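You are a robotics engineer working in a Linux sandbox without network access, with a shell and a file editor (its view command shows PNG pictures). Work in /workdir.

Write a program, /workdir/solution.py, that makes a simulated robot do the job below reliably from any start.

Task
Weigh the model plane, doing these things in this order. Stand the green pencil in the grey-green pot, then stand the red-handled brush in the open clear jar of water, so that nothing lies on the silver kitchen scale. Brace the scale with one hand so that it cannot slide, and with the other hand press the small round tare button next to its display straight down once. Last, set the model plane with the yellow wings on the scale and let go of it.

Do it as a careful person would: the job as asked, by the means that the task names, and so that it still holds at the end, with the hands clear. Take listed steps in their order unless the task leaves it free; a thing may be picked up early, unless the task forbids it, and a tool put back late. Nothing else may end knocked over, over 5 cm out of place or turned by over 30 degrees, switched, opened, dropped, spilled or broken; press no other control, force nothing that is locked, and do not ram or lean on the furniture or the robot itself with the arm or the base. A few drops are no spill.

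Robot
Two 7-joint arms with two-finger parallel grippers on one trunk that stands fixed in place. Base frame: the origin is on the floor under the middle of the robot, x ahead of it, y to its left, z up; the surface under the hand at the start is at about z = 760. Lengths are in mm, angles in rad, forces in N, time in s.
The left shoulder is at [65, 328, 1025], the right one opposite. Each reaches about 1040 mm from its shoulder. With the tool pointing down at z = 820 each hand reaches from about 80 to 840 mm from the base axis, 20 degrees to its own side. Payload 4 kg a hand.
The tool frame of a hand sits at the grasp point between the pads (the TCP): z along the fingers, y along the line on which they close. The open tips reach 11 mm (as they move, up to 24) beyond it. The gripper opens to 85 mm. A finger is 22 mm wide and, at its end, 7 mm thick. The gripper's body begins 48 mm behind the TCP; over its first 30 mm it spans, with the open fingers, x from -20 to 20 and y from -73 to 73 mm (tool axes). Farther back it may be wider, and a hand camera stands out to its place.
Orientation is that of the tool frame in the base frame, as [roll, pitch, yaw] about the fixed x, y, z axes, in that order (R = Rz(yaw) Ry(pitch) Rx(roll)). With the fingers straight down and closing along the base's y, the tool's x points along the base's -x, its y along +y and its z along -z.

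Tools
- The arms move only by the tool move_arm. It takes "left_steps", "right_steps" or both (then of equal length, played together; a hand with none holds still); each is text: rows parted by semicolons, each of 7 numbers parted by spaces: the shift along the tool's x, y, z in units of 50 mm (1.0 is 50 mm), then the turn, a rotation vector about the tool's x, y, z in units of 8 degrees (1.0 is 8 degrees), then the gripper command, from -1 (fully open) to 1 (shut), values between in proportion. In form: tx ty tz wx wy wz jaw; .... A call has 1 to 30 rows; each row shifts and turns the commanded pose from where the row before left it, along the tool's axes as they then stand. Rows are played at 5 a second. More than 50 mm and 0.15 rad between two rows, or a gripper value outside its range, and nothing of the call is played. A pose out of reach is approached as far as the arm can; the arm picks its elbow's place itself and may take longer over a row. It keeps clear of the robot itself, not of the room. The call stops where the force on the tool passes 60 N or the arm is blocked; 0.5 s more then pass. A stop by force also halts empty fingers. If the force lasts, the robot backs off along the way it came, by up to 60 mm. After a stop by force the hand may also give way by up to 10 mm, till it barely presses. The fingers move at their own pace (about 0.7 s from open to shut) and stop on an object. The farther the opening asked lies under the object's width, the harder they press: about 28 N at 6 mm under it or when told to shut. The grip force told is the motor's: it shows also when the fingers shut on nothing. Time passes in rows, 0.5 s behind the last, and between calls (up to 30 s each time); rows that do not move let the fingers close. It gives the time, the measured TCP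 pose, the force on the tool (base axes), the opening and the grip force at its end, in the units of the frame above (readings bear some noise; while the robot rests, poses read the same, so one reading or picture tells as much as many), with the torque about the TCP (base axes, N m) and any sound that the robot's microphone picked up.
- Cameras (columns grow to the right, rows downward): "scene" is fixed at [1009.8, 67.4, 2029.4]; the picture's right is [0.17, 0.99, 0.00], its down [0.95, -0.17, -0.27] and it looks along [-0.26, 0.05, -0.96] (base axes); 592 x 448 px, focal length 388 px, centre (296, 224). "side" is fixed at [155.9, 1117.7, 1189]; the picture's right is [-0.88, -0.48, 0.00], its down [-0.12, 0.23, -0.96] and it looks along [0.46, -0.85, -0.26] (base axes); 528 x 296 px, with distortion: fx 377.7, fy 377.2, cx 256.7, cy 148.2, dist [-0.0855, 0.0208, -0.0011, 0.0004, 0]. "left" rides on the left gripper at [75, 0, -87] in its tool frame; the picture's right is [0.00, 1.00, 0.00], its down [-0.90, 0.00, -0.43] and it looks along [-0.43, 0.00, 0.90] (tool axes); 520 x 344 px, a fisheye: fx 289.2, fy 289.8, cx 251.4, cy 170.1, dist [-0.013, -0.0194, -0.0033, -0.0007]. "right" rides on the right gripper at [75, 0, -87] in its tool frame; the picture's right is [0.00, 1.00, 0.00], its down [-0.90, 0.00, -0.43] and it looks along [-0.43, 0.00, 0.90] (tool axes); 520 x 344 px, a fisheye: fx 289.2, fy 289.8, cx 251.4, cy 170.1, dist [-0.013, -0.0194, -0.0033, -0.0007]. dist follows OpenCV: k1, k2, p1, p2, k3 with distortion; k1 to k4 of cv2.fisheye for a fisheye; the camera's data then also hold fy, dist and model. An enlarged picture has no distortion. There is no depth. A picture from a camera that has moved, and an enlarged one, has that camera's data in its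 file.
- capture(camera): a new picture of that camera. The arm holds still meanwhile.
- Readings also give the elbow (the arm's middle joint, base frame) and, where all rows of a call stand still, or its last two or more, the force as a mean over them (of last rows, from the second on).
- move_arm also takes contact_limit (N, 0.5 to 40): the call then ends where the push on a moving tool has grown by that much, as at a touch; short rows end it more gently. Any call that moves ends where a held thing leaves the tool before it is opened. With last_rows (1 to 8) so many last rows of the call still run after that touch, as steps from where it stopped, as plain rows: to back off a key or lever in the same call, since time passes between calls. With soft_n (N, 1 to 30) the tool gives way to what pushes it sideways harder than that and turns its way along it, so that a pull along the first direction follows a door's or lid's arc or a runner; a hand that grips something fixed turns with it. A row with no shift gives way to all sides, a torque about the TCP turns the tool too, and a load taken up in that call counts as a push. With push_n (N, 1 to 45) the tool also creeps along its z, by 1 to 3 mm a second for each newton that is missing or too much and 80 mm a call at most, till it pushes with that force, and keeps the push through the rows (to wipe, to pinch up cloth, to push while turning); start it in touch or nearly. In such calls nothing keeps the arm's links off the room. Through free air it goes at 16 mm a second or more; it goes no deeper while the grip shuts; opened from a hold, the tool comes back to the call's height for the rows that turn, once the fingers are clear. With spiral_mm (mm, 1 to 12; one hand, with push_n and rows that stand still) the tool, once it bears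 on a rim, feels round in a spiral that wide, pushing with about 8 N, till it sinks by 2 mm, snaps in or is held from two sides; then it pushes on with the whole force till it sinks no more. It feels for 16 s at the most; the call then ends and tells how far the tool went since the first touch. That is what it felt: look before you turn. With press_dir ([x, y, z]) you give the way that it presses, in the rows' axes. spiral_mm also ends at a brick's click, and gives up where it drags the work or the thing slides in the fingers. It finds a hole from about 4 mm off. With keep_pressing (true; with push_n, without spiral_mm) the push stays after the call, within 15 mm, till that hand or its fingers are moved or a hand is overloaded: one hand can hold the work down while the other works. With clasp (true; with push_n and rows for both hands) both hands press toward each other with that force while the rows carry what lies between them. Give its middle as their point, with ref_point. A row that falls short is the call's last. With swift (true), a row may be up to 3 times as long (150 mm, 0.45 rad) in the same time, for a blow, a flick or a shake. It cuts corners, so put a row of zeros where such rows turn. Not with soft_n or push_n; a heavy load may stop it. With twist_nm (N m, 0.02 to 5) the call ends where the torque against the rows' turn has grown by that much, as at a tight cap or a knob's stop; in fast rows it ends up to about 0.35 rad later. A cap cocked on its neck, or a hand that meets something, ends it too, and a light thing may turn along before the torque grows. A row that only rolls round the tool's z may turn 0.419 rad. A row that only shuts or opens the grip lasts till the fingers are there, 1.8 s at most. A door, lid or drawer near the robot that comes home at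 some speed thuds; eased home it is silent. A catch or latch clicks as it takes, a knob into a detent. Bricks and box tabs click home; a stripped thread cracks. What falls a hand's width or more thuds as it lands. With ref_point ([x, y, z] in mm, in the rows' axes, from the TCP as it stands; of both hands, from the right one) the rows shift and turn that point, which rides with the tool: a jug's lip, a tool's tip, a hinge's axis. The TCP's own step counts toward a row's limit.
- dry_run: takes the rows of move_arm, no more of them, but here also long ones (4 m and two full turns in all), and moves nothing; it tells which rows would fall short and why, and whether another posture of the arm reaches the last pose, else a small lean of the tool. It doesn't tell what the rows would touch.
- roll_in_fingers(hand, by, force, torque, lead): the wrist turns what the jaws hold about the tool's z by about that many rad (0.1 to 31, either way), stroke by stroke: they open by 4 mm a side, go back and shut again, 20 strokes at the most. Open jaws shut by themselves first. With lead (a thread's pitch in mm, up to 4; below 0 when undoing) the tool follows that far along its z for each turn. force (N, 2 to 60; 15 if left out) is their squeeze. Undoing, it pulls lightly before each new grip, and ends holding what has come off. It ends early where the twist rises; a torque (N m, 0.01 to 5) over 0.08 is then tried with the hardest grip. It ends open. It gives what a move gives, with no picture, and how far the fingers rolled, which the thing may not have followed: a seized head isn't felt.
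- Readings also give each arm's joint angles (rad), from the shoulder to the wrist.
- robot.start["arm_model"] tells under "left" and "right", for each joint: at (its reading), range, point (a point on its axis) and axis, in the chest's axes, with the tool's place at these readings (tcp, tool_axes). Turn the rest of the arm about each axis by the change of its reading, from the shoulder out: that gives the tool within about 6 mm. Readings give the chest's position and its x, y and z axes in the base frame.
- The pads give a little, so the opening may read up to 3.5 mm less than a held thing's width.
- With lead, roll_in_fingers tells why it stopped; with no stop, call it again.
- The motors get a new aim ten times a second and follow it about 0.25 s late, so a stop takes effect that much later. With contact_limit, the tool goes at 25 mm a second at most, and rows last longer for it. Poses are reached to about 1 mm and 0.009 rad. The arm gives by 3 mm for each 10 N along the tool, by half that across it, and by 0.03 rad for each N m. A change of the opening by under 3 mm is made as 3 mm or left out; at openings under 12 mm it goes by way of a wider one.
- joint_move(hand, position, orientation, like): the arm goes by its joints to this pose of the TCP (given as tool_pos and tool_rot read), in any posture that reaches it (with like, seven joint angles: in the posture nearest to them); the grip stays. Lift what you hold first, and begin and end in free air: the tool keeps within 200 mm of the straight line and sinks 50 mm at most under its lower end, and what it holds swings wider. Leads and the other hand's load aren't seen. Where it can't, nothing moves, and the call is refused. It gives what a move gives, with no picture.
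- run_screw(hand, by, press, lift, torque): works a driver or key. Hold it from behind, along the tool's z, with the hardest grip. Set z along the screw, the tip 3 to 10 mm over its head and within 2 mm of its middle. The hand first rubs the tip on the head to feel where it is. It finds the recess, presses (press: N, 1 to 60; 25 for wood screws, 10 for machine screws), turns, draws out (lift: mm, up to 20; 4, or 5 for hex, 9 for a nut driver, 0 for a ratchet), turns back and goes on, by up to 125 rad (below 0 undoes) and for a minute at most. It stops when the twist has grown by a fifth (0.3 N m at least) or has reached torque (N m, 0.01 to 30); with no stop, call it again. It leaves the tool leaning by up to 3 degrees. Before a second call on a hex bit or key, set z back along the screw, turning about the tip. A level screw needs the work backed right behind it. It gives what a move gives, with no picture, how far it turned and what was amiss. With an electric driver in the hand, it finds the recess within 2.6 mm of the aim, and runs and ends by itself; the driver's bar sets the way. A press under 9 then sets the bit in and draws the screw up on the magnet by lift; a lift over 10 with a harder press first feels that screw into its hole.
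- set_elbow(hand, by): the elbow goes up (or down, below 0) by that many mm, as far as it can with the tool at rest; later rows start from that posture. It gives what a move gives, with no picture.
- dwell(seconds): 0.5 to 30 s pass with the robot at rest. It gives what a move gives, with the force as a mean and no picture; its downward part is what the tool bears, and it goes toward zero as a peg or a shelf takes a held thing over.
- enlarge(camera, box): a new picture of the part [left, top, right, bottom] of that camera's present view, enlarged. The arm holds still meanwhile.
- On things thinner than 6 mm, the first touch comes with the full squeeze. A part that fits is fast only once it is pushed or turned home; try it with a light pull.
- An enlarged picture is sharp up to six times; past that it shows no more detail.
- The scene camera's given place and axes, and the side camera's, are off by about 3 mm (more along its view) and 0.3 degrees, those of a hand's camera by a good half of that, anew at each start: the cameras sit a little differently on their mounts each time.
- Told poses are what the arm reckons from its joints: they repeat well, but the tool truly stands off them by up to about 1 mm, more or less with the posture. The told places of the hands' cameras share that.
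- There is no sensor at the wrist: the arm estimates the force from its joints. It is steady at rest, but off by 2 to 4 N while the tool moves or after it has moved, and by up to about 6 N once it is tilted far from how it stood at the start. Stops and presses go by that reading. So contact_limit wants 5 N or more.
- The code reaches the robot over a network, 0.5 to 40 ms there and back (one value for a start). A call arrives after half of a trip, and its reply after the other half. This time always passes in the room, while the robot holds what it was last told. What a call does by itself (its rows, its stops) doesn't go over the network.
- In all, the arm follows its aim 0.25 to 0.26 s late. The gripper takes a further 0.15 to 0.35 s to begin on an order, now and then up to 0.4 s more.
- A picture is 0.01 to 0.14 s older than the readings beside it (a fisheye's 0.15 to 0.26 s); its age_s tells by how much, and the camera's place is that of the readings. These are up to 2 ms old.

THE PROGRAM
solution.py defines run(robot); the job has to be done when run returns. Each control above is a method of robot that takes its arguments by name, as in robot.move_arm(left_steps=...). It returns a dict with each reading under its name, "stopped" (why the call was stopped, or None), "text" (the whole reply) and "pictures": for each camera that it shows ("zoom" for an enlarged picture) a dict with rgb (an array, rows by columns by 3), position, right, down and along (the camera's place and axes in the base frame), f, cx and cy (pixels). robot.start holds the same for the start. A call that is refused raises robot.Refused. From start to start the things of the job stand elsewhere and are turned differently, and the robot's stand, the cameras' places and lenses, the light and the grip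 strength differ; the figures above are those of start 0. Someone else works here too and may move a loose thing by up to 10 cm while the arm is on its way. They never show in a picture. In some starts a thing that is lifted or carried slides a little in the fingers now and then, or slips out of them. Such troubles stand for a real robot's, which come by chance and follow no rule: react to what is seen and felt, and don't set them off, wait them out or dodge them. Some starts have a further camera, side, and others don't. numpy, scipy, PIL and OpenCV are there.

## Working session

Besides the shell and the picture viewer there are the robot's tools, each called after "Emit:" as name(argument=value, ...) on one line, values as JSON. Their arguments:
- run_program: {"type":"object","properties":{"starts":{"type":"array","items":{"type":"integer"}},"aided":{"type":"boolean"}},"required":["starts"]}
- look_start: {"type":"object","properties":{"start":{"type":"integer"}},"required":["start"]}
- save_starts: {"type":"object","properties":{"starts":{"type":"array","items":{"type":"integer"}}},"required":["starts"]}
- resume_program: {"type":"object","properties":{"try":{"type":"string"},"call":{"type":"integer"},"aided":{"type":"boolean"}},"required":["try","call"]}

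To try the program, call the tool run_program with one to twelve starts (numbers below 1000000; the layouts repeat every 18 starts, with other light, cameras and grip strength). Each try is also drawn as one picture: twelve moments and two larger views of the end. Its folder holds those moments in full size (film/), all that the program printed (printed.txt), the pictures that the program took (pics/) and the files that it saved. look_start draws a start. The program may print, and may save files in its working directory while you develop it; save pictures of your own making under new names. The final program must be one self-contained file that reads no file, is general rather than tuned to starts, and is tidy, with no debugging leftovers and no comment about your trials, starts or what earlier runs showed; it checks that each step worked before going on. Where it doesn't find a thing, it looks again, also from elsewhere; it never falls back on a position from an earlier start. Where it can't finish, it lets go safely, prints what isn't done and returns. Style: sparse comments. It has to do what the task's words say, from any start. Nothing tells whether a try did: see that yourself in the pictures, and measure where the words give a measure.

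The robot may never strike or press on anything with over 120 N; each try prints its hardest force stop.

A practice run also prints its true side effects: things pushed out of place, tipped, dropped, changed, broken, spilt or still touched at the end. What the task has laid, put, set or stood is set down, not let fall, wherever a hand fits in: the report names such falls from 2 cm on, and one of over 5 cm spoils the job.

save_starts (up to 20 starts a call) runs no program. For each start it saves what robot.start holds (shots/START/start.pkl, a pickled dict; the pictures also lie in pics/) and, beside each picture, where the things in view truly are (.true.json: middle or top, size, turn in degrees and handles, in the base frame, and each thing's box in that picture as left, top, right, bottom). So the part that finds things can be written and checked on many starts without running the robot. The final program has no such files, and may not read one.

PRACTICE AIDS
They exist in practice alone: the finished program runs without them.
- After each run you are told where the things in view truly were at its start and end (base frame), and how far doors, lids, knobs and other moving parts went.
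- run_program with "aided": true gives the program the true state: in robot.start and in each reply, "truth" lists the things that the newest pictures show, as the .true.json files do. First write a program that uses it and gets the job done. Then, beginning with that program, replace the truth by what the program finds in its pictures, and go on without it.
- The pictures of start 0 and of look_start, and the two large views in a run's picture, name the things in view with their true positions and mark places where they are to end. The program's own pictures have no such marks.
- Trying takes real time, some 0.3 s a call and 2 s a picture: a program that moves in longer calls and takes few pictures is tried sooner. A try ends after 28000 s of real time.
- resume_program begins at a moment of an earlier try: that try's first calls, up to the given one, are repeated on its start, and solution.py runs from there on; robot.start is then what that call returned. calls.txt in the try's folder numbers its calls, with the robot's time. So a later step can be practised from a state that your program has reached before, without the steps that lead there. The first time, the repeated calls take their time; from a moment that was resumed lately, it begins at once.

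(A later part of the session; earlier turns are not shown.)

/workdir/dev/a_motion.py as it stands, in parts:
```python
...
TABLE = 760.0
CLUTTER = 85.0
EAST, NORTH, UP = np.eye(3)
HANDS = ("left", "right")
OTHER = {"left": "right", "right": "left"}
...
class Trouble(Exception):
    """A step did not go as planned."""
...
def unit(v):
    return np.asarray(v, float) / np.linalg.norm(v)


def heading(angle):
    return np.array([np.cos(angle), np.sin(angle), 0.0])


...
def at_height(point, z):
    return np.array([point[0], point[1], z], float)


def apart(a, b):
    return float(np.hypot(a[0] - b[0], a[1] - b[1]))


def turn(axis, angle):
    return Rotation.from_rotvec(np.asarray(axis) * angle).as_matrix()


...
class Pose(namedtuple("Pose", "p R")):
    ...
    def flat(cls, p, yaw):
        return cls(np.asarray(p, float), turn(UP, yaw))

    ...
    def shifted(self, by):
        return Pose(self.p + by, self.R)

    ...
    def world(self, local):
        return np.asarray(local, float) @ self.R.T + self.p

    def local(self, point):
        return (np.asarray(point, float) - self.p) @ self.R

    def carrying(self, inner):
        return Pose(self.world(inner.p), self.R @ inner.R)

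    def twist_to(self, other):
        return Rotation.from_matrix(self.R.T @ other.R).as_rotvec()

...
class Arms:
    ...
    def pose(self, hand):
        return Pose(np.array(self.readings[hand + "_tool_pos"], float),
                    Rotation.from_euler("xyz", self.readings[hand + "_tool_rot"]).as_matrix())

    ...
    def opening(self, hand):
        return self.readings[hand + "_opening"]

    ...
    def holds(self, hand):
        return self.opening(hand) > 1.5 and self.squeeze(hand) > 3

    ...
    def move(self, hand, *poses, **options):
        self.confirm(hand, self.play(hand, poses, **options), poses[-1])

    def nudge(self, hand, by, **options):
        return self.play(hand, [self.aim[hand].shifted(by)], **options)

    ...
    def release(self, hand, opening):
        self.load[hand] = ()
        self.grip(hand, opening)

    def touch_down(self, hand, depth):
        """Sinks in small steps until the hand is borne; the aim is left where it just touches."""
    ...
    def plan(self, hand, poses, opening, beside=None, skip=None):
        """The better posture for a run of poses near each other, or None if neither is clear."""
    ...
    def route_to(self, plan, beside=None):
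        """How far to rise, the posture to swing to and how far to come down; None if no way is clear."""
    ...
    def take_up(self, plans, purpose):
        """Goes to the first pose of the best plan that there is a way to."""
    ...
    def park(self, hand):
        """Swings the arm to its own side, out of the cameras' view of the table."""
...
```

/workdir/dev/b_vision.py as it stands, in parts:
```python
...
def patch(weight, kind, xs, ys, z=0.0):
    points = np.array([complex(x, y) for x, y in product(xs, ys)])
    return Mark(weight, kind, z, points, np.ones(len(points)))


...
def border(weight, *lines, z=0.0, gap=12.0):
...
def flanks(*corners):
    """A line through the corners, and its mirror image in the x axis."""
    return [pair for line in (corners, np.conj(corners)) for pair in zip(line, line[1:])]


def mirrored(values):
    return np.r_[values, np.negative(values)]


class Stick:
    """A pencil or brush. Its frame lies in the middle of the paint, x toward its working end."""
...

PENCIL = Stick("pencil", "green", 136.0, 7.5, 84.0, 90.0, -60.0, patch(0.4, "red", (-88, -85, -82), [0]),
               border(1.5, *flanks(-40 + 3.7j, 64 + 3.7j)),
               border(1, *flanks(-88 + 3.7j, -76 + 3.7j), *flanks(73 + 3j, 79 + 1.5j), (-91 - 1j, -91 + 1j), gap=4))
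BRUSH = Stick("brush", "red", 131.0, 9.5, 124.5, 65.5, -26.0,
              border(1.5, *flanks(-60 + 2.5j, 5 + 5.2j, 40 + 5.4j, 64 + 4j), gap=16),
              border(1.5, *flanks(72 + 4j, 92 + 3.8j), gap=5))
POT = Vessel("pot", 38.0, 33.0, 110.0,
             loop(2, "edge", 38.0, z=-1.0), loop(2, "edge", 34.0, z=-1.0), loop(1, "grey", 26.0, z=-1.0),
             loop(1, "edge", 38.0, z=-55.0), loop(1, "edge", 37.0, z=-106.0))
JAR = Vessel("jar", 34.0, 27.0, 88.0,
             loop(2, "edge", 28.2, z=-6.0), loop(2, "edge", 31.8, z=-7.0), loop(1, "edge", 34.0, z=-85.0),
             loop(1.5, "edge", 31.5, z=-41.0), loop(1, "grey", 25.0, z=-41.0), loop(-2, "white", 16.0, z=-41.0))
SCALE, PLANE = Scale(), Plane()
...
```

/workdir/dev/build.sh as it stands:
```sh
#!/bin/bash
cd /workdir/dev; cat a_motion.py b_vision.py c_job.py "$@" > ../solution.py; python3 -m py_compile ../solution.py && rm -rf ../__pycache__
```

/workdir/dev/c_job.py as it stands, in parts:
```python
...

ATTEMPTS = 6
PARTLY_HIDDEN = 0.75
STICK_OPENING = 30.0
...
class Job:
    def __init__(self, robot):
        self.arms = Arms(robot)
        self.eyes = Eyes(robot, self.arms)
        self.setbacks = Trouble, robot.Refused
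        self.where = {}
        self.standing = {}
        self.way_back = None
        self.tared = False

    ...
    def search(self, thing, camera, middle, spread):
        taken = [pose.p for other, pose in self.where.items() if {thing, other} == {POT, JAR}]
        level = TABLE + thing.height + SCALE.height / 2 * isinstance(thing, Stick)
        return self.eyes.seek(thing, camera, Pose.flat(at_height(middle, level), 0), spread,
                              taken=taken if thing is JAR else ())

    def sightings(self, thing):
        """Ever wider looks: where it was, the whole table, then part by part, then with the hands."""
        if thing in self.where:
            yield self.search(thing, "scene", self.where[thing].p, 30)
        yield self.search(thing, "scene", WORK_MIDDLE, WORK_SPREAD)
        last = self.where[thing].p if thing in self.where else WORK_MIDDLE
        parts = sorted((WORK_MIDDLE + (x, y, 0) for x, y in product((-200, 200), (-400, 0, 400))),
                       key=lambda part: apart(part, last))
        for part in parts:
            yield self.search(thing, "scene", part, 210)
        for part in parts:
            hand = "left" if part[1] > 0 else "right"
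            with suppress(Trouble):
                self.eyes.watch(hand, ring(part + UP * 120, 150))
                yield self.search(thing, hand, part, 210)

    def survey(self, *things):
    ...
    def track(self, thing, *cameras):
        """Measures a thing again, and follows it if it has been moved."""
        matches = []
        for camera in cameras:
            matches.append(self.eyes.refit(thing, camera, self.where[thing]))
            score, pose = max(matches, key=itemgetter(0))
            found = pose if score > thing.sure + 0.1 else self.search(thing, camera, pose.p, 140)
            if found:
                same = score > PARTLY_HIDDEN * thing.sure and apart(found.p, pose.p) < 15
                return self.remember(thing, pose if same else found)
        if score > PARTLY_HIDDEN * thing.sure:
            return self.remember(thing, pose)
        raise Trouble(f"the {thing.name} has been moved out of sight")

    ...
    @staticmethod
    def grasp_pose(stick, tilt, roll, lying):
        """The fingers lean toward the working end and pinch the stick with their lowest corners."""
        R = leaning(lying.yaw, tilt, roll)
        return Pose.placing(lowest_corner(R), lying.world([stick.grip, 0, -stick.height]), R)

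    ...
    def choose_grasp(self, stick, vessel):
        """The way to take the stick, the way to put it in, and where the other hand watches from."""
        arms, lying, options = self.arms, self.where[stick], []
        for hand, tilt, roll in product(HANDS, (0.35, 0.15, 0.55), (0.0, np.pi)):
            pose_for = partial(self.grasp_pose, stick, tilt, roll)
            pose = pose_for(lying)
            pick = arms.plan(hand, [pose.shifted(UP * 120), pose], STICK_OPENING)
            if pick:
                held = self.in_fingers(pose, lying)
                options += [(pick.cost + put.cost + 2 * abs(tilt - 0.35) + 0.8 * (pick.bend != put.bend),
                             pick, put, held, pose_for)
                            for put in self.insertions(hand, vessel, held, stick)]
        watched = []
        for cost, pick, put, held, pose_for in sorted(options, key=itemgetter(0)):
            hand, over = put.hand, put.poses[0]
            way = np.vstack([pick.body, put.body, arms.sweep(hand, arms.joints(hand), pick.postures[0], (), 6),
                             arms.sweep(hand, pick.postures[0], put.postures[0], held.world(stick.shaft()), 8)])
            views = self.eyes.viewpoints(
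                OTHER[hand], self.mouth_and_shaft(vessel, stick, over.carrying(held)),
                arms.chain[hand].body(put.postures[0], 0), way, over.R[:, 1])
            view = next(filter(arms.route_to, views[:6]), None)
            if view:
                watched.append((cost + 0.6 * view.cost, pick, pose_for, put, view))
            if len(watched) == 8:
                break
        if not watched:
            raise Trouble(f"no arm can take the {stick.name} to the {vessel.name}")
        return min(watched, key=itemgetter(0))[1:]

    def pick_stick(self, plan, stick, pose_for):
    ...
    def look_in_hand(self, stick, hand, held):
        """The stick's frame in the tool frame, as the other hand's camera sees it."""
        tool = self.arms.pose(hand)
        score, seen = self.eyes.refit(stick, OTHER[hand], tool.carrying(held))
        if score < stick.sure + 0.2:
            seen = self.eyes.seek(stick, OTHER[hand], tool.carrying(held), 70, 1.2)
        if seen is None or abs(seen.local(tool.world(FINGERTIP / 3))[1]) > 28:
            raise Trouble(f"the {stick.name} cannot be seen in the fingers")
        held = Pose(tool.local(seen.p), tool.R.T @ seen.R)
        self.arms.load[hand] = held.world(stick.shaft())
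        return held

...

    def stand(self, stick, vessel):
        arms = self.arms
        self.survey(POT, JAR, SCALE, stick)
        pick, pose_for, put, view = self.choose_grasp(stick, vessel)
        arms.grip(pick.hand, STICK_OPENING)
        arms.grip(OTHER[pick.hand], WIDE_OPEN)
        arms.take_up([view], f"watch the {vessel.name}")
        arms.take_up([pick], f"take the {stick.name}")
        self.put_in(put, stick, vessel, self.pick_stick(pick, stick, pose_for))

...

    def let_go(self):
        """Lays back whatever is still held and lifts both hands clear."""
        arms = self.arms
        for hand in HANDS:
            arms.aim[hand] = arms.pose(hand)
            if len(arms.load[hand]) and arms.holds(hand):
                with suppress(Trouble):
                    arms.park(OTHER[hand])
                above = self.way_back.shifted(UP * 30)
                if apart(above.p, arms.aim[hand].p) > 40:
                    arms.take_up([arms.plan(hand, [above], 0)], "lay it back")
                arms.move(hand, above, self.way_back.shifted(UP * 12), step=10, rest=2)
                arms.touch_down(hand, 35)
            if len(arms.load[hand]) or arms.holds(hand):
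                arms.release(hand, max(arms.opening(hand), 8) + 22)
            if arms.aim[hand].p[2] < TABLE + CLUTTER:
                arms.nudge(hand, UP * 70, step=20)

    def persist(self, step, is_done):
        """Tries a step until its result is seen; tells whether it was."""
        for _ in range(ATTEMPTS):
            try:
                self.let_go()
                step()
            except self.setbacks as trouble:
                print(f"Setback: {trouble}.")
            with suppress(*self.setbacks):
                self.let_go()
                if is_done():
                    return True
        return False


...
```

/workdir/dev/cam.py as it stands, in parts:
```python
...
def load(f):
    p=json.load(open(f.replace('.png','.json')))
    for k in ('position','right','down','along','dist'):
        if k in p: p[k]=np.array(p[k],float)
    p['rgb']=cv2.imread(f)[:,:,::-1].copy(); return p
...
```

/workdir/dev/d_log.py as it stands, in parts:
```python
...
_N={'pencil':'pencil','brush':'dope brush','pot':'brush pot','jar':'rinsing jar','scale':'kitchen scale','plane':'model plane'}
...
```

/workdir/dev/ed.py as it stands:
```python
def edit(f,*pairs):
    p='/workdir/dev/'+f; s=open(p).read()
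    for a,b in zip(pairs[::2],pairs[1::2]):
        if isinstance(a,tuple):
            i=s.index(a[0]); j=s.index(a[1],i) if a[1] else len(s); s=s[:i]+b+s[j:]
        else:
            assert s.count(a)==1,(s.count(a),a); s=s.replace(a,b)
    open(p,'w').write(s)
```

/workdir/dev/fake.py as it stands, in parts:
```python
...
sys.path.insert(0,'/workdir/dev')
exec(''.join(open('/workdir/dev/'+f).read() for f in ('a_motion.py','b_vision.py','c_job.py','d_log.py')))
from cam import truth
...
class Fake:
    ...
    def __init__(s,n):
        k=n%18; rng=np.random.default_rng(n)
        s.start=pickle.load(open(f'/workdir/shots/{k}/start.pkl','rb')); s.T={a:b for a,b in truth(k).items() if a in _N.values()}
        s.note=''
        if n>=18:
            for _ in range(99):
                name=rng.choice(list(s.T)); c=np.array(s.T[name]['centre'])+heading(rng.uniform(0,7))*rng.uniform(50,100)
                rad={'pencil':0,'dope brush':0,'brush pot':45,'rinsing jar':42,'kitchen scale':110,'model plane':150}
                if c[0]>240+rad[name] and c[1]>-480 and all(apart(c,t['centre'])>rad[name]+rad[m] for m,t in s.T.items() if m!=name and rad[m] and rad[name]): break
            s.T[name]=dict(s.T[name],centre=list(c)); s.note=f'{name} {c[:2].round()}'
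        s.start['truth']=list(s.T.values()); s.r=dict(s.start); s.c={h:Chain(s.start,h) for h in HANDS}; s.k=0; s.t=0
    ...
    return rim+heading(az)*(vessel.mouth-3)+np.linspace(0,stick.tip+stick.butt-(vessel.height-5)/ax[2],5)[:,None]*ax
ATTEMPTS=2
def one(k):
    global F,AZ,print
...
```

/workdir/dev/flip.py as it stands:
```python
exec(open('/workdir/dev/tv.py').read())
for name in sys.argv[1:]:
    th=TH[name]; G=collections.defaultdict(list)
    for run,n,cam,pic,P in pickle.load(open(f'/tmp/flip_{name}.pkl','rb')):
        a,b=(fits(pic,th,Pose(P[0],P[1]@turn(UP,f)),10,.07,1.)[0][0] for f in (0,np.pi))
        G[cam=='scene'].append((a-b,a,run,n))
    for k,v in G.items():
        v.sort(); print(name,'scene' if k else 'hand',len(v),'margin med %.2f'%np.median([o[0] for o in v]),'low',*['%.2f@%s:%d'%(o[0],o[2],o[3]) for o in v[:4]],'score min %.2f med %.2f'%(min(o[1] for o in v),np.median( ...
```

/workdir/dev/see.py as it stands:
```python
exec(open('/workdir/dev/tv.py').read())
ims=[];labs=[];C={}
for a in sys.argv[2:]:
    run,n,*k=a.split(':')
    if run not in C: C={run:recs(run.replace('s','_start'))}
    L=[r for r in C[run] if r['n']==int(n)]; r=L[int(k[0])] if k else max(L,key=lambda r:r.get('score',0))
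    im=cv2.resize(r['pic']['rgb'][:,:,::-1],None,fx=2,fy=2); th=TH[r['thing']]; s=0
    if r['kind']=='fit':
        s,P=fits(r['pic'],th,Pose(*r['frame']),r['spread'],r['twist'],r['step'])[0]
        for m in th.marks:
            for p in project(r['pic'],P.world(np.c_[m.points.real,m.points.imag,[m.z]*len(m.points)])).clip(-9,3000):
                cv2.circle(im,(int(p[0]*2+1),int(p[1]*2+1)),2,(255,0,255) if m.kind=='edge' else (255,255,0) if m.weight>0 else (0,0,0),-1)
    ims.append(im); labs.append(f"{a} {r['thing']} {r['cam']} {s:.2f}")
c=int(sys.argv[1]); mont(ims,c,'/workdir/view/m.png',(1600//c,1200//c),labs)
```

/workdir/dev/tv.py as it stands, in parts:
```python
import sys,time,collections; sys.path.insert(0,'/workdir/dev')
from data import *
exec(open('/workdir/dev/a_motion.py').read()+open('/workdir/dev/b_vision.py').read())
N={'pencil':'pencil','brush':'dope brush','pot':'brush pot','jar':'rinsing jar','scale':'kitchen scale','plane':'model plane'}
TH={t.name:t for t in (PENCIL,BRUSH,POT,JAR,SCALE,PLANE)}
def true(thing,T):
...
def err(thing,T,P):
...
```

View /workdir/view/m.png

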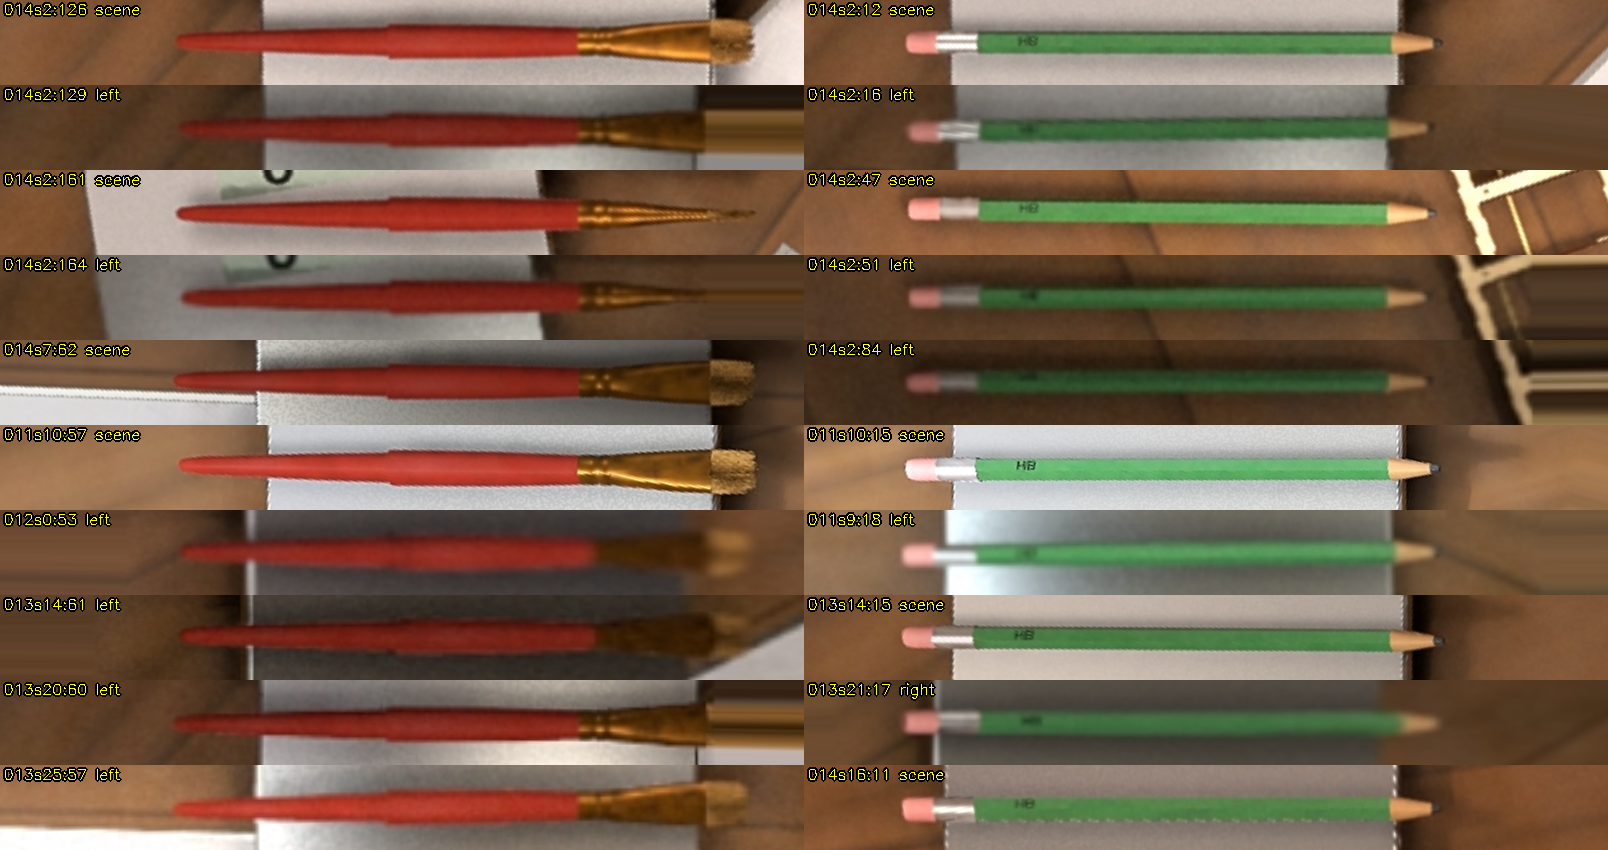

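```bash
cd /workdir/dev; export OMP_NUM_THREADS=1 OPENBLAS_NUM_THREADS=1; python - <<'E'
from ed import edit
edit('b_vision.py',
('''PENCIL = Stick(''','''POT = Vessel'''),
'''PENCIL = Stick("pencil", "green", 136.0, 7.5, 84.0, 90.0, -60.0,
               patch(0.4, "red", (-88, -85, -82), [0]),
               patch(0.7, "grey", (-78, -75, -72), [0]), patch(-0.7, "grey", (72, 74, 76), [0]),
               border(1.5, *flanks(-40 + 3.7j, 64 + 3.7j)),
               border(1, *flanks(-88 + 3.7j, -76 + 3.7j), *flanks(73 + 3j, 79 + 1.5j), gap=4))
BRUSH = Stick("brush", "red", 131.0, 9.5, 124.5, 65.5, -26.0,
              patch(1.5, "red", np.linspace(15, 55, 6), mirrored((3.6, 4.4))),
              patch(-2, "red", np.linspace(-62, -46, 5), mirrored((4.2, 4.8))),
              border(1.5, *flanks(-60 + 2.5j, 5 + 5.2j, 40 + 5.4j, 64 + 4j), gap=16),
              border(1.5, *flanks(68 + 4j, 92 + 3.8j), gap=5))
''')
E
cd ..; python dev/flip.py brush pencil; python dev/replay.py '012*,013*' 1 brush pencil; python dev/replay.py '012*,013*' 3 brush pencil; python dev/see.py 4 014s6:189 014s6:223 014s16:142 014s16:89
```

```text
brush scene 36 margin med 0.31 low 0.22@014s7:62 0.25@011s12:53 0.26@013s23:90 0.27@013s23:57 score min 0.81 med 0.88
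brush hand 35 margin med 0.29 low 0.15@014s16:89 0.24@013s25:57 0.25@012s11:56 0.25@011s9:57 score min 0.80 med 0.85
pencil scene 31 margin med 0.18 low 0.11@012s13:14 0.12@011s10:15 0.12@013s18:14 0.13@013s19:11 score min 0.81 med 0.87
pencil hand 34 margin med 0.16 low 0.07@011s11:20 0.09@012s8:17 0.09@013s22:17 0.10@011s11:95 score min 0.75 med 0.84
brush hand pos 44 low 0.78@013s22:60 0.79@013s18:91 med 0.82 bias [ 0.6 -0.5 -0. ] sd [2.6 1.7 0.4] worst [ 6.4 -1.   0.5] 0.81@013s14:61
brush inhand pos 41 low 0.63@012s15:69 0.65@012s15:67 med 0.78 bias [4.  0.9 0. ] sd [2.5 2.1 0. ] worst [8.5 1.8 0. ] 0.69@012s13:77
    brush inhand slid 2 high 0.28@012s15:70 0.19@012s13:78
    brush scene flip 20 high 0.58@012s11:53 0.58@012s11:82 0.58@012s0:50
brush scene pos 20 low 0.81@013s23:90 0.81@013s23:57 med 0.87 bias [-2.3 -4.2  0. ] sd [6.  4.  0.5] worst [ -5.7 -10.4   0. ] 0.81@013s23:57
pencil hand pos 37 low 0.74@013s21:19 0.75@013s22:19 med 0.85 bias [2.9 0.8 0. ] sd [2.  1.9 0.3] worst [8.5 3.1 0. ] 0.81@013s24:17
pencil inhand pos 36 low 0.64@013s19:32 0.65@013s29:30 med 0.79 bias [4.1 0.5 0. ] sd [2.2 2.3 0. ] worst [11.  3.  0.] 0.79@013s22:30
    pencil scene flip 19 high 0.72@013s29:11 0.70@012s13:14 0.70@013s18:45
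pencil scene pos 19 low 0.80@013s18:45 0.81@012s13:14 med 0.87 bias [-2.2 -4.3  0.1] sd [5.7 3.8 0.4] worst [-5.1 -9.9  0.4] 0.83@013s23:16
brush inhand pos 4 low 0.56@012s15:68 0.61@012s13:82 med 0.62 ranks {0: 4} []
brush scene pos 20 low 0.66@013s16:51 0.67@012s15:50 med 0.71 ranks {0: 20} []
pencil scene pos 19 low 0.65@013s24:9 0.69@013s21:11 med 0.71 ranks {0: 19} []
```

View /workdir/view/m.png

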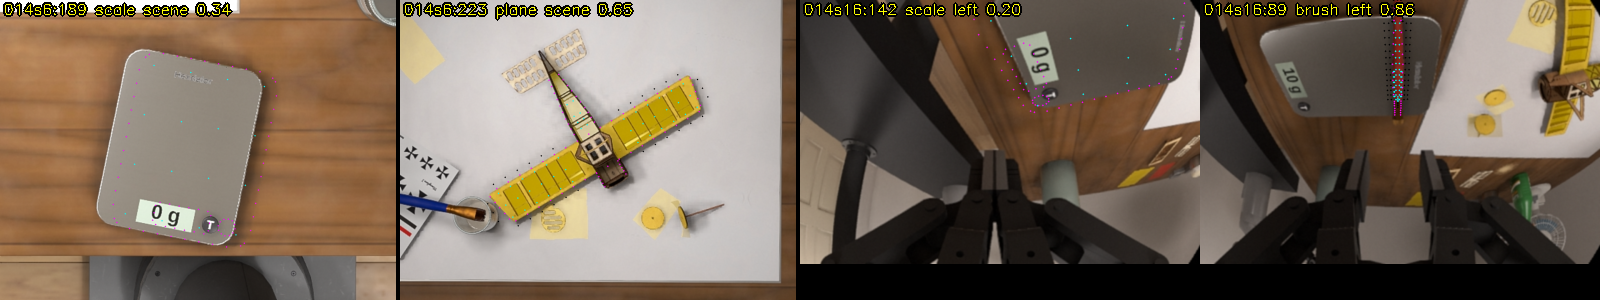

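```bash
cd /workdir/dev; export OMP_NUM_THREADS=1 OPENBLAS_NUM_THREADS=1; python - <<'E'
from ed import edit
edit('c_job.py',
'''        if thing in self.where:
            yield self.search(thing, "scene", self.where[thing].p, 30)
''','''        if thing in self.where and thing in (POT, JAR, SCALE):
            yield self.search(thing, "scene", self.where[thing].p, NEARBY)
''',
'''self.search(thing, camera, pose.p, 140)''','''self.search(thing, camera, pose.p, NEARBY)''',
'''ATTEMPTS = 6
''','''ATTEMPTS = 8
NEARBY = 135.0
''')
edit('fake.py','''        if n>=18:
''','''        if n>=1000:
            for name,v in (('pencil','brush pot'),('dope brush','rinsing jar')):
                for _ in range(999):
                    a,b=np.array(s.T[name]['centre']),np.array(s.T[v]['centre']); c=a+(b-a)*rng.uniform(.3,1.1)+rng.normal(0,45,3); y=rng.uniform(-100,130); c[2]=764
                    L=[c+heading(np.radians(y))*t for t in np.linspace(-95,95,12)]; S=Pose.flat(s.T['kitchen scale']['centre'],np.radians(s.T['kitchen scale']['yaw']))
                    if c[0]>290 and all(apart(p,s.T[m]['centre'])>43 for p in L for m in('brush pot','rinsing jar')) and not (np.abs(S.local(L)[:,:2])<SCALE.HALF+5).all(1).any(): break
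                if (n//18)%2==(name=='pencil'): s.T[name]=dict(s.T[name],centre=list(c),yaw=y); s.note=f'{name} {c[:2].round()} {y:.0f} d={apart(c,b):.0f}'
        elif n>=18:
''')
E
cd ..; timeout 570 python dev/fake.py $(seq 1008 1061) > /tmp/o.txt 2>&1; wc -l < /tmp/o.txt; grep -E "Setback|LIMIT|Error" /tmp/o.txt | cut -c1-200
```

```text
54
1008 dope brush [573. -78.] -20 d=65 31 sim 58 cpu 5 Setback: no arm can take the brush to the jar.
1010 dope brush [ 390. -165.] 49 d=118 31 sim 56 cpu 19 Setback: no arm can take the brush to the jar.
1014 dope brush [549. -48.] 30 d=97 31 sim 64 cpu 7 Setback: no arm can take the brush to the jar.
1015 dope brush [ 658. -199.] 62 d=79 32 sim 58 cpu 13 Setback: no arm can take the brush to the jar.
1016 dope brush [ 483. -524.] -53 d=88 32 sim 61 cpu 10 Setback: no arm can take the brush to the jar.
1019 dope brush [467. -72.] 17 d=82 31 sim 63 cpu 7 Setback: no arm can take the brush to the jar.
1020 dope brush [612.  -9.] -8 d=61 31 sim 57 cpu 8 Setback: no arm can take the brush to the jar.
1021 dope brush [ 455. -264.] -80 d=191 30 sim 51 cpu 5 Setback: no arm can take the brush to the jar.
1024 dope brush [ 422. -218.] -90 d=122 31 sim 50 cpu 4 Setback: no arm can take the brush to the jar.
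1039 pencil [ 342. -185.] 104 d=51 9 sim 17 cpu 2 Setback: no arm can take the pencil to the pot.
1040 pencil [ 356. -258.] 69 d=75 10 sim 22 cpu 2 Setback: no arm can take the pencil to the pot.
1043 pencil [504.  16.] -67 d=276 LIMIT@40 90 sim 157 cpu 11
1045 dope brush [ 435. -282.] 37 d=56 33 sim 57 cpu 10 Setback: no arm can take the brush to the jar.
1050 dope brush [597. -36.] 38 d=124 31 sim 64 cpu 6 Setback: no arm can take the brush to the jar.
1051 dope brush [ 605. -162.] 15 d=58 32 sim 58 cpu 13 Setback: no arm can take the brush to the jar.
1054 dope brush [ 576. -120.] 96 d=74 34 sim 65 cpu 23 Setback: no arm can take the brush to the jar.
1057 dope brush [ 483. -173.] 52 d=283 30 sim 51 cpu 4 Setback: no arm can take the brush to the jar.
1056 dope brush [ 605. -123.] -3 d=81 31 sim 57 cpu 7 Setback: no arm can take the brush to the jar.
1060 dope brush [362. -66.] 128 d=260 31 sim 50 cpu 5 Setback: no arm can take the brush to the jar.
```

```bash
cd /workdir/dev; export OMP_NUM_THREADS=1 OPENBLAS_NUM_THREADS=1; python - <<'E'
from ed import edit
edit('a_motion.py',
'''    def twist_to(self''','''    def seeing(self, other):
        return Pose(self.local(other.p), self.R.T @ other.R)

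    def twist_to(self''')
edit('c_job.py',
'''    def grasp_pose(stick, tilt, roll, lying):''','''    def grasp_pose(stick, grip, tilt, roll, lying):''',
'''lying.world([stick.grip, 0, -stick.height])''','''lying.world([grip, 0, -stick.height])''',
'''partial(self.grasp_pose, stick, tilt, roll)''','''partial(self.grasp_pose, stick, stick.grip, tilt, roll)''',
'''        held = Pose(tool.local(seen.p), tool.R.T @ seen.R)
''','''        held = tool.seeing(seen)
''',
'''        if not watched:
            raise Trouble(f"no arm can take the {stick.name} to the {vessel.name}")
        return min(watched, key=itemgetter(0))[1:]
''','''        return min(watched, key=itemgetter(0))[1:] if watched else None
''',
('''    def stand(self, stick, vessel):''','''        arms.grip(pick.hand, STICK_OPENING)'''),
'''    def fetch(self, stick):
        """Takes a stick that lies too awkwardly by any part of it and lays it back on the scale."""
        arms, options = self.arms, []
        home = self.where[SCALE].carrying(self.home[stick])
        for hand, grip, tilt, roll in product(HANDS, (0, 30, -30, 55, -55, 75), (0.1, 0.35, -0.35, 0.6, -0.6),
                                              (0, np.pi)):
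            pose_for = partial(self.grasp_pose, stick, min(grip, stick.tip - 22), tilt, roll)
            pick, put = (arms.plan(hand, [pose.shifted(UP * 120), pose], STICK_OPENING)
                         for pose in (pose_for(self.where[stick]), pose_for(home)))
            if pick and put:
                options.append((2 * pick.cost + put.cost + abs(tilt) + (pick.bend != put.bend), pick, pose_for))
        for _, pick, pose_for in sorted(options, key=itemgetter(0)):
            if arms.route_to(pick):
                arms.grip(pick.hand, STICK_OPENING)
                arms.take_up([pick], f"fetch the {stick.name}")
                self.pick_stick(pick, stick, pose_for)
                return self.lay_down(pick.hand, pose_for(home))
        raise Trouble(f"no arm can take the {stick.name}")

    def stand(self, stick, vessel):
        arms = self.arms
        self.survey(POT, JAR, SCALE, stick)
        self.home.setdefault(stick, self.where[SCALE].seeing(self.where[stick]))
        choice = self.choose_grasp(stick, vessel)
        if choice is None:
            return self.fetch(stick)
        pick, pose_for, put, view = choice
''',
('''    def let_go(self):''','''    def persist('''),
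'''    def lay_down(self, hand, pose):
        """Brings what the hand holds down to about this pose, until it is borne."""
        arms, above = self.arms, pose.shifted(UP * 30)
        if apart(above.p, arms.aim[hand].p) > 40:
            with suppress(Trouble):
                arms.park(OTHER[hand])
            arms.take_up([arms.plan(hand, [above], 0)], "lay it down")
        arms.move(hand, above, pose.shifted(UP * 12), step=10, rest=2)
        arms.touch_down(hand, 35)

    def let_go(self):
        """Lays back whatever is still held and lifts both hands clear."""
        arms = self.arms
        for hand in HANDS:
            arms.aim[hand] = arms.pose(hand)
            if len(arms.load[hand]) and arms.holds(hand):
                self.lay_down(hand, self.way_back)
            if len(arms.load[hand]) or arms.holds(hand):
                arms.release(hand, max(arms.opening(hand), 8) + 22)
            if arms.aim[hand].p[2] < TABLE + CLUTTER:
                arms.nudge(hand, UP * 70, step=20)

''',
'''                return self.lay_down(pick.hand, pose_for(home))
''','''                self.lay_down(pick.hand, pose_for(home))
                return arms.release(pick.hand, STICK_OPENING)
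''')
edit('fake.py','''ATTEMPTS=2
''','''ATTEMPTS=3
_f=Job.fetch
def _fetch(s,st):
    _f(s,st); F.T[_N[st.name]]=F.T0[_N[st.name]]; F.note+=' fetched'
Job.fetch=_fetch
''',"        s.note=''\n","        s.note=''; s.T0=dict(s.T)\n")
E
cd ..; timeout 570 python dev/fake.py $(grep -E "Setback|LIMIT" /tmp/o.txt | cut -d' ' -f1) 2>&1 | cut -c1-200; awk '/^3[6-9] |^4[0-2] /' /tmp/f/1043/log.txt | cut -c1-150
```

```text
1010 dope brush [ 390. -165.] 49 d=118 3 sim 9 cpu 0 AttributeError("'Job' object has no attribute 'home'")['persist1223', 'stand994']
1008 dope brush [573. -78.] -20 d=65 3 sim 15 cpu 0 AttributeError("'Job' object has no attribute 'home'")['persist1223', 'stand994']
1014 dope brush [549. -48.] 30 d=97 2 sim 8 cpu 0 AttributeError("'Job' object has no attribute 'home'")['persist1223', 'stand994']
1015 dope brush [ 658. -199.] 62 d=79 3 sim 8 cpu 0 AttributeError("'Job' object has no attribute 'home'")['persist1223', 'stand994']
1016 dope brush [ 483. -524.] -53 d=88 3 sim 15 cpu 0 AttributeError("'Job' object has no attribute 'home'")['persist1223', 'stand994']
1019 dope brush [467. -72.] 17 d=82 3 sim 13 cpu 0 AttributeError("'Job' object has no attribute 'home'")['persist1223', 'stand994']
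1020 dope brush [612.  -9.] -8 d=61 2 sim 7 cpu 0 AttributeError("'Job' object has no attribute 'home'")['persist1223', 'stand994']
1021 dope brush [ 455. -264.] -80 d=191 2 sim 9 cpu 0 AttributeError("'Job' object has no attribute 'home'")['persist1223', 'stand994']
1024 dope brush [ 422. -218.] -90 d=122 3 sim 9 cpu 0 AttributeError("'Job' object has no attribute 'home'")['persist1223', 'stand994']
1039 pencil [ 342. -185.] 104 d=51 2 sim 9 cpu 0 AttributeError("'Job' object has no attribute 'home'")['persist1223', 'stand994']
1040 pencil [ 356. -258.] 69 d=75 3 sim 11 cpu 0 AttributeError("'Job' object has no attribute 'home'")['persist1223', 'stand994']
1043 pencil [504.  16.] -67 d=276 2 sim 8 cpu 0 AttributeError("'Job' object has no attribute 'home'")['persist1223', 'stand994']
1045 dope brush [ 435. -282.] 37 d=56 2 sim 7 cpu 0 AttributeError("'Job' object has no attribute 'home'")['persist1223', 'stand994']
1050 dope brush [597. -36.] 38 d=124 2 sim 8 cpu 0 AttributeError("'Job' object has no attribute 'home'")['persist1223', 'stand994']
1051 dope brush [ 605. -162.] 15 d=58 3 sim 8 cpu 0 AttributeError("'Job' object has no attribute 'home'")['persist1223', 'stand994']
1054 dope brush [ 576. -120.] 96 d=74 3 sim 10 cpu 0 AttributeError("'Job' object has no attribute 'home'")['persist1223', 'stand994']
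1057 dope brush [ 483. -173.] 52 d=283 2 sim 9 cpu 0 AttributeError("'Job' object has no attribute 'home'")['persist1223', 'stand994']
1056 dope brush [ 605. -123.] -3 d=81 2 sim 7 cpu 0 AttributeError("'Job' object has no attribute 'home'")['persist1223', 'stand994']
1060 dope brush [362. -66.] 128 d=260 3 sim 9 cpu 0 AttributeError("'Job' object has no attribute 'home'")['persist1223', 'stand994']
```

```bash
cd /workdir/dev; export OMP_NUM_THREADS=1 OPENBLAS_NUM_THREADS=1; python - <<'E'
from ed import edit
edit('c_job.py','''        self.standing = {}
''','''        self.home = {}
        self.standing = {}
''')
edit('fake.py','''    _f(s,st);''','''    s.home[st]=Pose.flat([0,-12,4] if st is PENCIL else [-36,53,5],0); _f(s,st);''')
E
cd ..; timeout 570 python dev/fake.py $(grep -E "Setback|LIMIT" /tmp/o.txt | cut -d' ' -f1) 2>&1 | grep -E "Setback|LIMIT|Error" | cut -c1-200; awk '/^3[6-9] |^4[0-2] /' /tmp/f/1043/log.txt | cut -c1-150
```

```text
1043 pencil [504.  16.] -67 d=276 LIMIT@40 90 sim 157 cpu 11
36 0.0 move_arm left  [489.9, -390.9, 1031.6] F [0, 0, 0] op 7 20   ['click']
37 0.0 move_arm left  [487.3, -389.4, 976.6] F [0, 0, 0] op 7 20   ['click']
38 0.0 move_arm left {'contact_limit': 6} [476.9, -383.4, 913.6] F [0, 0, 0] op 7 20   ['click']
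39 0.0 move_arm left  [476.9, -383.4, 913.6] F [0, 0, 0] op 29.999900000000004 0   ['click']
40 0.0 move_arm left  [435.5, -359.5, 1029.9] F [0, 0, 0] op 29.999900000000004 0   ['click']
41 0.0 move_arm left  [435.5, -359.5, 1279.9] F [0, 0, 0] op 29.999900000000004 0   ['click']
42 0.0 joint_move left  [703.4, 13.8, 1237.4] F [0, 0, 0] op 29.999900000000004 0 [0.6, 0.7, 0.0, 0.4, 0.4, 1.5, -0.5]  ['click']
```

```bash
cd /workdir/dev; cat > f_drop.py <<'E'


# ---- dev: open the fingers on the way, to practise the recovery
_rng=np.random.default_rng(); _done=set()
_pi=Job.put_in
def _put_in(self,plan,stick,vessel,held):
    if stick in _done: return _pi(self,plan,stick,vessel,held)
    _done.add(stick); a=self.arms
    a.take_up([plan],'x'); d=unit((self.where[SCALE].p+EAST*150-self.where[vessel].p)*[1,1,0])
    a.nudge(plan.hand,turn(UP,_rng.uniform(-.9,.3))@d*_rng.uniform(50,110))
    a.grip(plan.hand,30.); a.grip(plan.hand,0.); raise Trouble('DROPPED')
Job.put_in=_put_in
_fl=Job.fly
def _fly(self,hand,goal):
    if 'p' in _done: return _fl(self,hand,goal)
    _done.add('p'); a=self.arms; here=a.aim[hand]; s=_rng.uniform(.45,.9)
    a.move(hand,Pose(at_height(here.p+(goal.p-here.p)*s,here.p[2]),here.R@turn(here.twist_to(goal),s)))
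    a.grip(hand,60.); raise Trouble('DROPPED %.2f'%s)
Job.fly=_fly
E
cd ..; dev/build.sh d_log.py f_drop.py
```

```text
(no output)
```

Emit:
run_program(starts=[3,5,11,13,17], aided=true)

```text
start 3: the program ran to its end; ended at 634 s after 611 calls; force stops 0; side effects: dope brush on the floor; picture: runs/015_start3/film.png
truly, at the start (base frame, mm): pencil middle [420.0, 45.0, 782.0], turned -60.0 degrees; brush pot middle [524.0, -246.0, 815.0], turned -49.0 degrees; model stand middle [1152.0, 224.0, 789.0], turned 148.0 degrees; dope brush middle [473.0, 82.0, 783.0], turned -60.0 degrees; rinsing jar middle [466.0, -352.0, 804.0], turned 93.0 degrees; kitchen scale middle [430.0, 51.0, 769.0], turned -60.0 degrees; kitchen scale tare button middle [391.0, -28.0, 779.0], slid to -0.0 (shut 0.0, open 2.0); model plane middle [754.0, 362.0, 793.0], turned -58.0 degrees; tissue scrap middle [605.0, 209.0, 780.0], its own corners [[578.0, 196.0, 793.0], [630.0, 213.0, 801.0], [629.0, 227.0, 768.0], [579.0, 211.0, 761.0]], 41% lying open; wheel on a stick middle [607.0, 208.0, 776.0], turned 17.0 degrees; wheel middle [606.0, 253.0, 761.0], turned -70.0 degrees; tissue scrap middle [614.0, 246.0, 762.0], its own corners [[603.0, 282.0, 762.0], [574.0, 249.0, 761.0], [631.0, 212.0, 760.0], [650.0, 242.0, 761.0]], 100% lying open; tissue square middle [611.0, 389.0, 761.0], its own corners [[574.0, 432.0, 760.0], [575.0, 347.0, 760.0], [649.0, 350.0, 760.0], [646.0, 427.0, 760.0]], 100% lying open; rudder middle [605.0, 397.0, 761.0], turned -88.0 degrees
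truly, at the end (base frame, mm): pencil middle [528.0, -234.0, 841.0], turned -94.0 degrees; brush pot middle [524.0, -246.0, 815.0], turned -49.0 degrees; model stand middle [1152.0, 224.0, 789.0], turned 148.0 degrees; dope brush middle [499.0, -485.0, 5.0], turned -82.0 degrees; rinsing jar middle [466.0, -352.0, 804.0], turned 93.0 degrees; kitchen scale middle [430.0, 51.0, 769.0], turned -60.0 degrees; model plane middle [754.0, 362.0, 793.0], turned -58.0 degrees
truly, parts that move: kitchen scale tare button slides from 0 (shut) to 2 (open) mm: -0 at the start, -0 to -0 on the way, -0 at the end; water mister trigger turns from 0 (shut) to 20 (open) degrees: -0 at the start, -0 to -0 on the way, -0 at the end; dial turns from 0 (shut) to 355 (open) degrees: 0 at the start, 0 to 0 on the way, 0 at the end; desk fan vanes turns from 0 (shut) to 180 (open) degrees: -0 at the start, -0 to -0 on the way, -0 at the end
Setback: DROPPED.
Setback: DROPPED.
Setback: the brush is nowhere to be seen.
Setback: the brush is nowhere to be seen.
Setback: the brush is nowhere to be seen.
Setback: the brush is nowhere to be seen.
Setback: the brush is nowhere to be seen.
Setback: the brush is nowhere to be seen.
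Setback: the brush is nowhere to be seen.
Not done: stand the brush in the jar; tare the scale; set the plane on the scale.

start 5: the program ran to its end; ended at 526 s after 333 calls; force stops 0; side effects: none; picture: runs/015_start5/film.png
truly, at the start (base frame, mm): pencil middle [443.0, 176.0, 782.0], turned -89.0 degrees; brush pot middle [585.0, -374.0, 815.0], turned -6.0 degrees; model stand middle [1188.0, 404.0, 789.0], turned 48.0 degrees; dope brush middle [508.0, 182.0, 783.0], turned -89.0 degrees; rinsing jar middle [403.0, -380.0, 804.0], turned 17.0 degrees; kitchen scale middle [455.0, 176.0, 769.0], turned -89.0 degrees; kitchen scale tare button middle [382.0, 126.0, 779.0], slid to -0.0 (shut 0.0, open 2.0); model plane middle [804.0, 312.0, 793.0], turned -58.0 degrees
truly, at the end (base frame, mm): pencil middle [589.0, -363.0, 841.0], turned -118.0 degrees; brush pot middle [585.0, -374.0, 815.0], turned -6.0 degrees; model stand middle [1188.0, 404.0, 789.0], turned 48.0 degrees; dope brush middle [394.0, -401.0, 850.0], turned 74.0 degrees; rinsing jar middle [403.0, -380.0, 804.0], turned 17.0 degrees; kitchen scale middle [497.0, 233.0, 769.0], turned -86.0 degrees; kitchen scale tare button middle [427.0, 180.0, 779.0], slid to -0.0 (shut 0.0, open 2.0); model plane middle [529.0, 272.0, 811.0], turned -29.0 degrees
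truly, parts that move: kitchen scale tare button slides from 0 (shut) to 2 (open) mm: -0 at the start, -0 to 2 on the way, -0 at the end; dial turns from 0 (shut) to 355 (open) degrees: 0 at the start, 0 to 0 on the way, 0 at the end; water mister trigger turns from 0 (shut) to 20 (open) degrees: -0 at the start, -0 to -0 on the way, -0 at the end
Setback: DROPPED.
Setback: DROPPED.
Setback: the scale is no longer where it was.
Setback: DROPPED 0.61.
Done: the plane lies on the tared scale.

start 11: the program ran to its end; ended at 383 s after 294 calls; force stops 0; side effects: none; picture: runs/015_start11/film.png
truly, at the start (base frame, mm): pencil middle [480.0, 264.0, 782.0], turned -64.0 degrees; brush pot middle [597.0, -120.0, 815.0], turned -92.0 degrees; model stand middle [1177.0, 390.0, 789.0], turned -82.0 degrees; dope brush middle [537.0, 296.0, 783.0], turned -64.0 degrees; rinsing jar middle [443.0, -150.0, 804.0], turned 57.0 degrees; kitchen scale middle [491.0, 269.0, 769.0], turned -64.0 degrees; kitchen scale tare button middle [445.0, 193.0, 779.0], slid to -0.0 (shut 0.0, open 2.0); model plane middle [854.0, 312.0, 793.0], turned -58.0 degrees
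truly, at the end (base frame, mm): pencil middle [597.0, -132.0, 841.0], turned 87.0 degrees; brush pot middle [597.0, -120.0, 815.0], turned -92.0 degrees; model stand middle [1177.0, 390.0, 789.0], turned -82.0 degrees; dope brush middle [440.0, -173.0, 850.0], turned 77.0 degrees; rinsing jar middle [443.0, -150.0, 804.0], turned 57.0 degrees; kitchen scale middle [521.0, 336.0, 769.0], turned -63.0 degrees; kitchen scale tare button middle [476.0, 259.0, 779.0], slid to -0.0 (shut 0.0, open 2.0); model plane middle [854.0, 312.0, 793.0], turned -58.0 degrees
truly, parts that move: kitchen scale tare button slides from 0 (shut) to 2 (open) mm: -0 at the start, -0 to -0 on the way, -0 at the end; water mister trigger turns from 0 (shut) to 20 (open) degrees: -0 at the start, -0 to -0 on the way, -0 at the end
Setback: DROPPED.
Setback: it slipped out of the fingers.
Setback: the bracing hand did not find the scale.
Setback: the two hands cannot both reach the scale.
Setback: the two hands cannot both reach the scale.
Setback: the two hands cannot both reach the scale.
Setback: the two hands cannot both reach the scale.
Setback: the two hands cannot both reach the scale.
Setback: the two hands cannot both reach the scale.
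Setback: the two hands cannot both reach the scale.
Not done: tare the scale; set the plane on the scale.

start 13: the program ran to its end; ended at 447 s after 294 calls; force stops 0; side effects: none; picture: runs/015_start13/film.png
truly, at the start (base frame, mm): pencil middle [431.0, 78.0, 782.0], turned -102.0 degrees; brush pot middle [393.0, -182.0, 815.0], turned -73.0 degrees; model stand middle [1211.0, 235.0, 789.0], turned -151.0 degrees; dope brush middle [496.0, 69.0, 783.0], turned -102.0 degrees; rinsing jar middle [459.0, -455.0, 804.0], turned 175.0 degrees; kitchen scale middle [443.0, 76.0, 769.0], turned -102.0 degrees; kitchen scale tare button middle [361.0, 44.0, 779.0], slid to -0.0 (shut 0.0, open 2.0); model plane middle [854.0, 262.0, 793.0], turned -58.0 degrees; wing frame middle [730.0, -170.0, 762.0], turned -86.0 degrees
truly, at the end (base frame, mm): pencil middle [387.0, -192.0, 841.0], turned 59.0 degrees; brush pot middle [393.0, -182.0, 815.0], turned -73.0 degrees; model stand middle [1211.0, 235.0, 789.0], turned -151.0 degrees; dope brush middle [469.0, -436.0, 849.0], turned -114.0 degrees; rinsing jar middle [459.0, -455.0, 804.0], turned 175.0 degrees; kitchen scale middle [443.0, 76.0, 769.0], turned -102.0 degrees; kitchen scale tare button middle [361.0, 44.0, 779.0], slid to -0.0 (shut 0.0, open 2.0); model plane middle [483.0, 91.0, 811.0], turned -49.0 degrees
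truly, parts that move: kitchen scale tare button slides from 0 (shut) to 2 (open) mm: -0 at the start, -0 to 2 on the way, -0 at the end; dial turns from 0 (shut) to 355 (open) degrees: 0 at the start, 0 to 0 on the way, 0 at the end
Setback: DROPPED.
Setback: DROPPED.
Setback: DROPPED 0.78.
Done: the plane lies on the tared scale.

start 17: the program ran to its end; ended at 847 s after 584 calls; force stops 0; side effects: wheel was pushed out of place; wheel tissue was pushed out of place; wheel/cap came off; picture: runs/015_start17/film.png
truly, at the start (base frame, mm): pencil middle [473.0, 213.0, 782.0], turned -89.0 degrees; brush pot middle [499.0, -260.0, 815.0], turned -63.0 degrees; model stand middle [1204.0, 352.0, 789.0], turned -96.0 degrees; dope brush middle [538.0, 219.0, 783.0], turned -89.0 degrees; rinsing jar middle [471.0, -380.0, 804.0], turned -56.0 degrees; kitchen scale middle [485.0, 213.0, 769.0], turned -89.0 degrees; kitchen scale tare button middle [413.0, 162.0, 779.0], slid to -0.0 (shut 0.0, open 2.0); model plane middle [804.0, 262.0, 793.0], turned -58.0 degrees; wing frame middle [680.0, -170.0, 762.0], turned -86.0 degrees
truly, at the end (base frame, mm): pencil middle [509.0, -266.0, 841.0], turned 141.0 degrees; brush pot middle [499.0, -260.0, 815.0], turned -63.0 degrees; model stand middle [1204.0, 352.0, 789.0], turned -96.0 degrees; dope brush middle [483.0, -364.0, 847.0], turned -121.0 degrees; rinsing jar middle [471.0, -380.0, 804.0], turned -56.0 degrees; kitchen scale middle [485.0, 213.0, 769.0], turned -89.0 degrees; kitchen scale tare button middle [413.0, 162.0, 779.0], slid to -0.0 (shut 0.0, open 2.0); model plane middle [528.0, 227.0, 811.0], turned -64.0 degrees
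truly, parts that move: kitchen scale tare button slides from 0 (shut) to 2 (open) mm: -0 at the start, -0 to 2 on the way, -0 at the end; water mister trigger turns from 0 (shut) to 20 (open) degrees: -0 at the start, -0 to -0 on the way, -0 at the end; dial turns from 0 (shut) to 355 (open) degrees: 0 at the start, 0 to 0 on the way, 0 at the end
Setback: DROPPED.
Setback: DROPPED.
Setback: DROPPED 0.58.
Setback: the plane did not come down on the scale.
Setback: the plane did not come down on the scale.
Setback: the plane did not come down on the scale.
Setback: the plane did not come down on the scale.
Setback: the plane did not come down on the scale.
Done: the plane lies on the tared scale.
```

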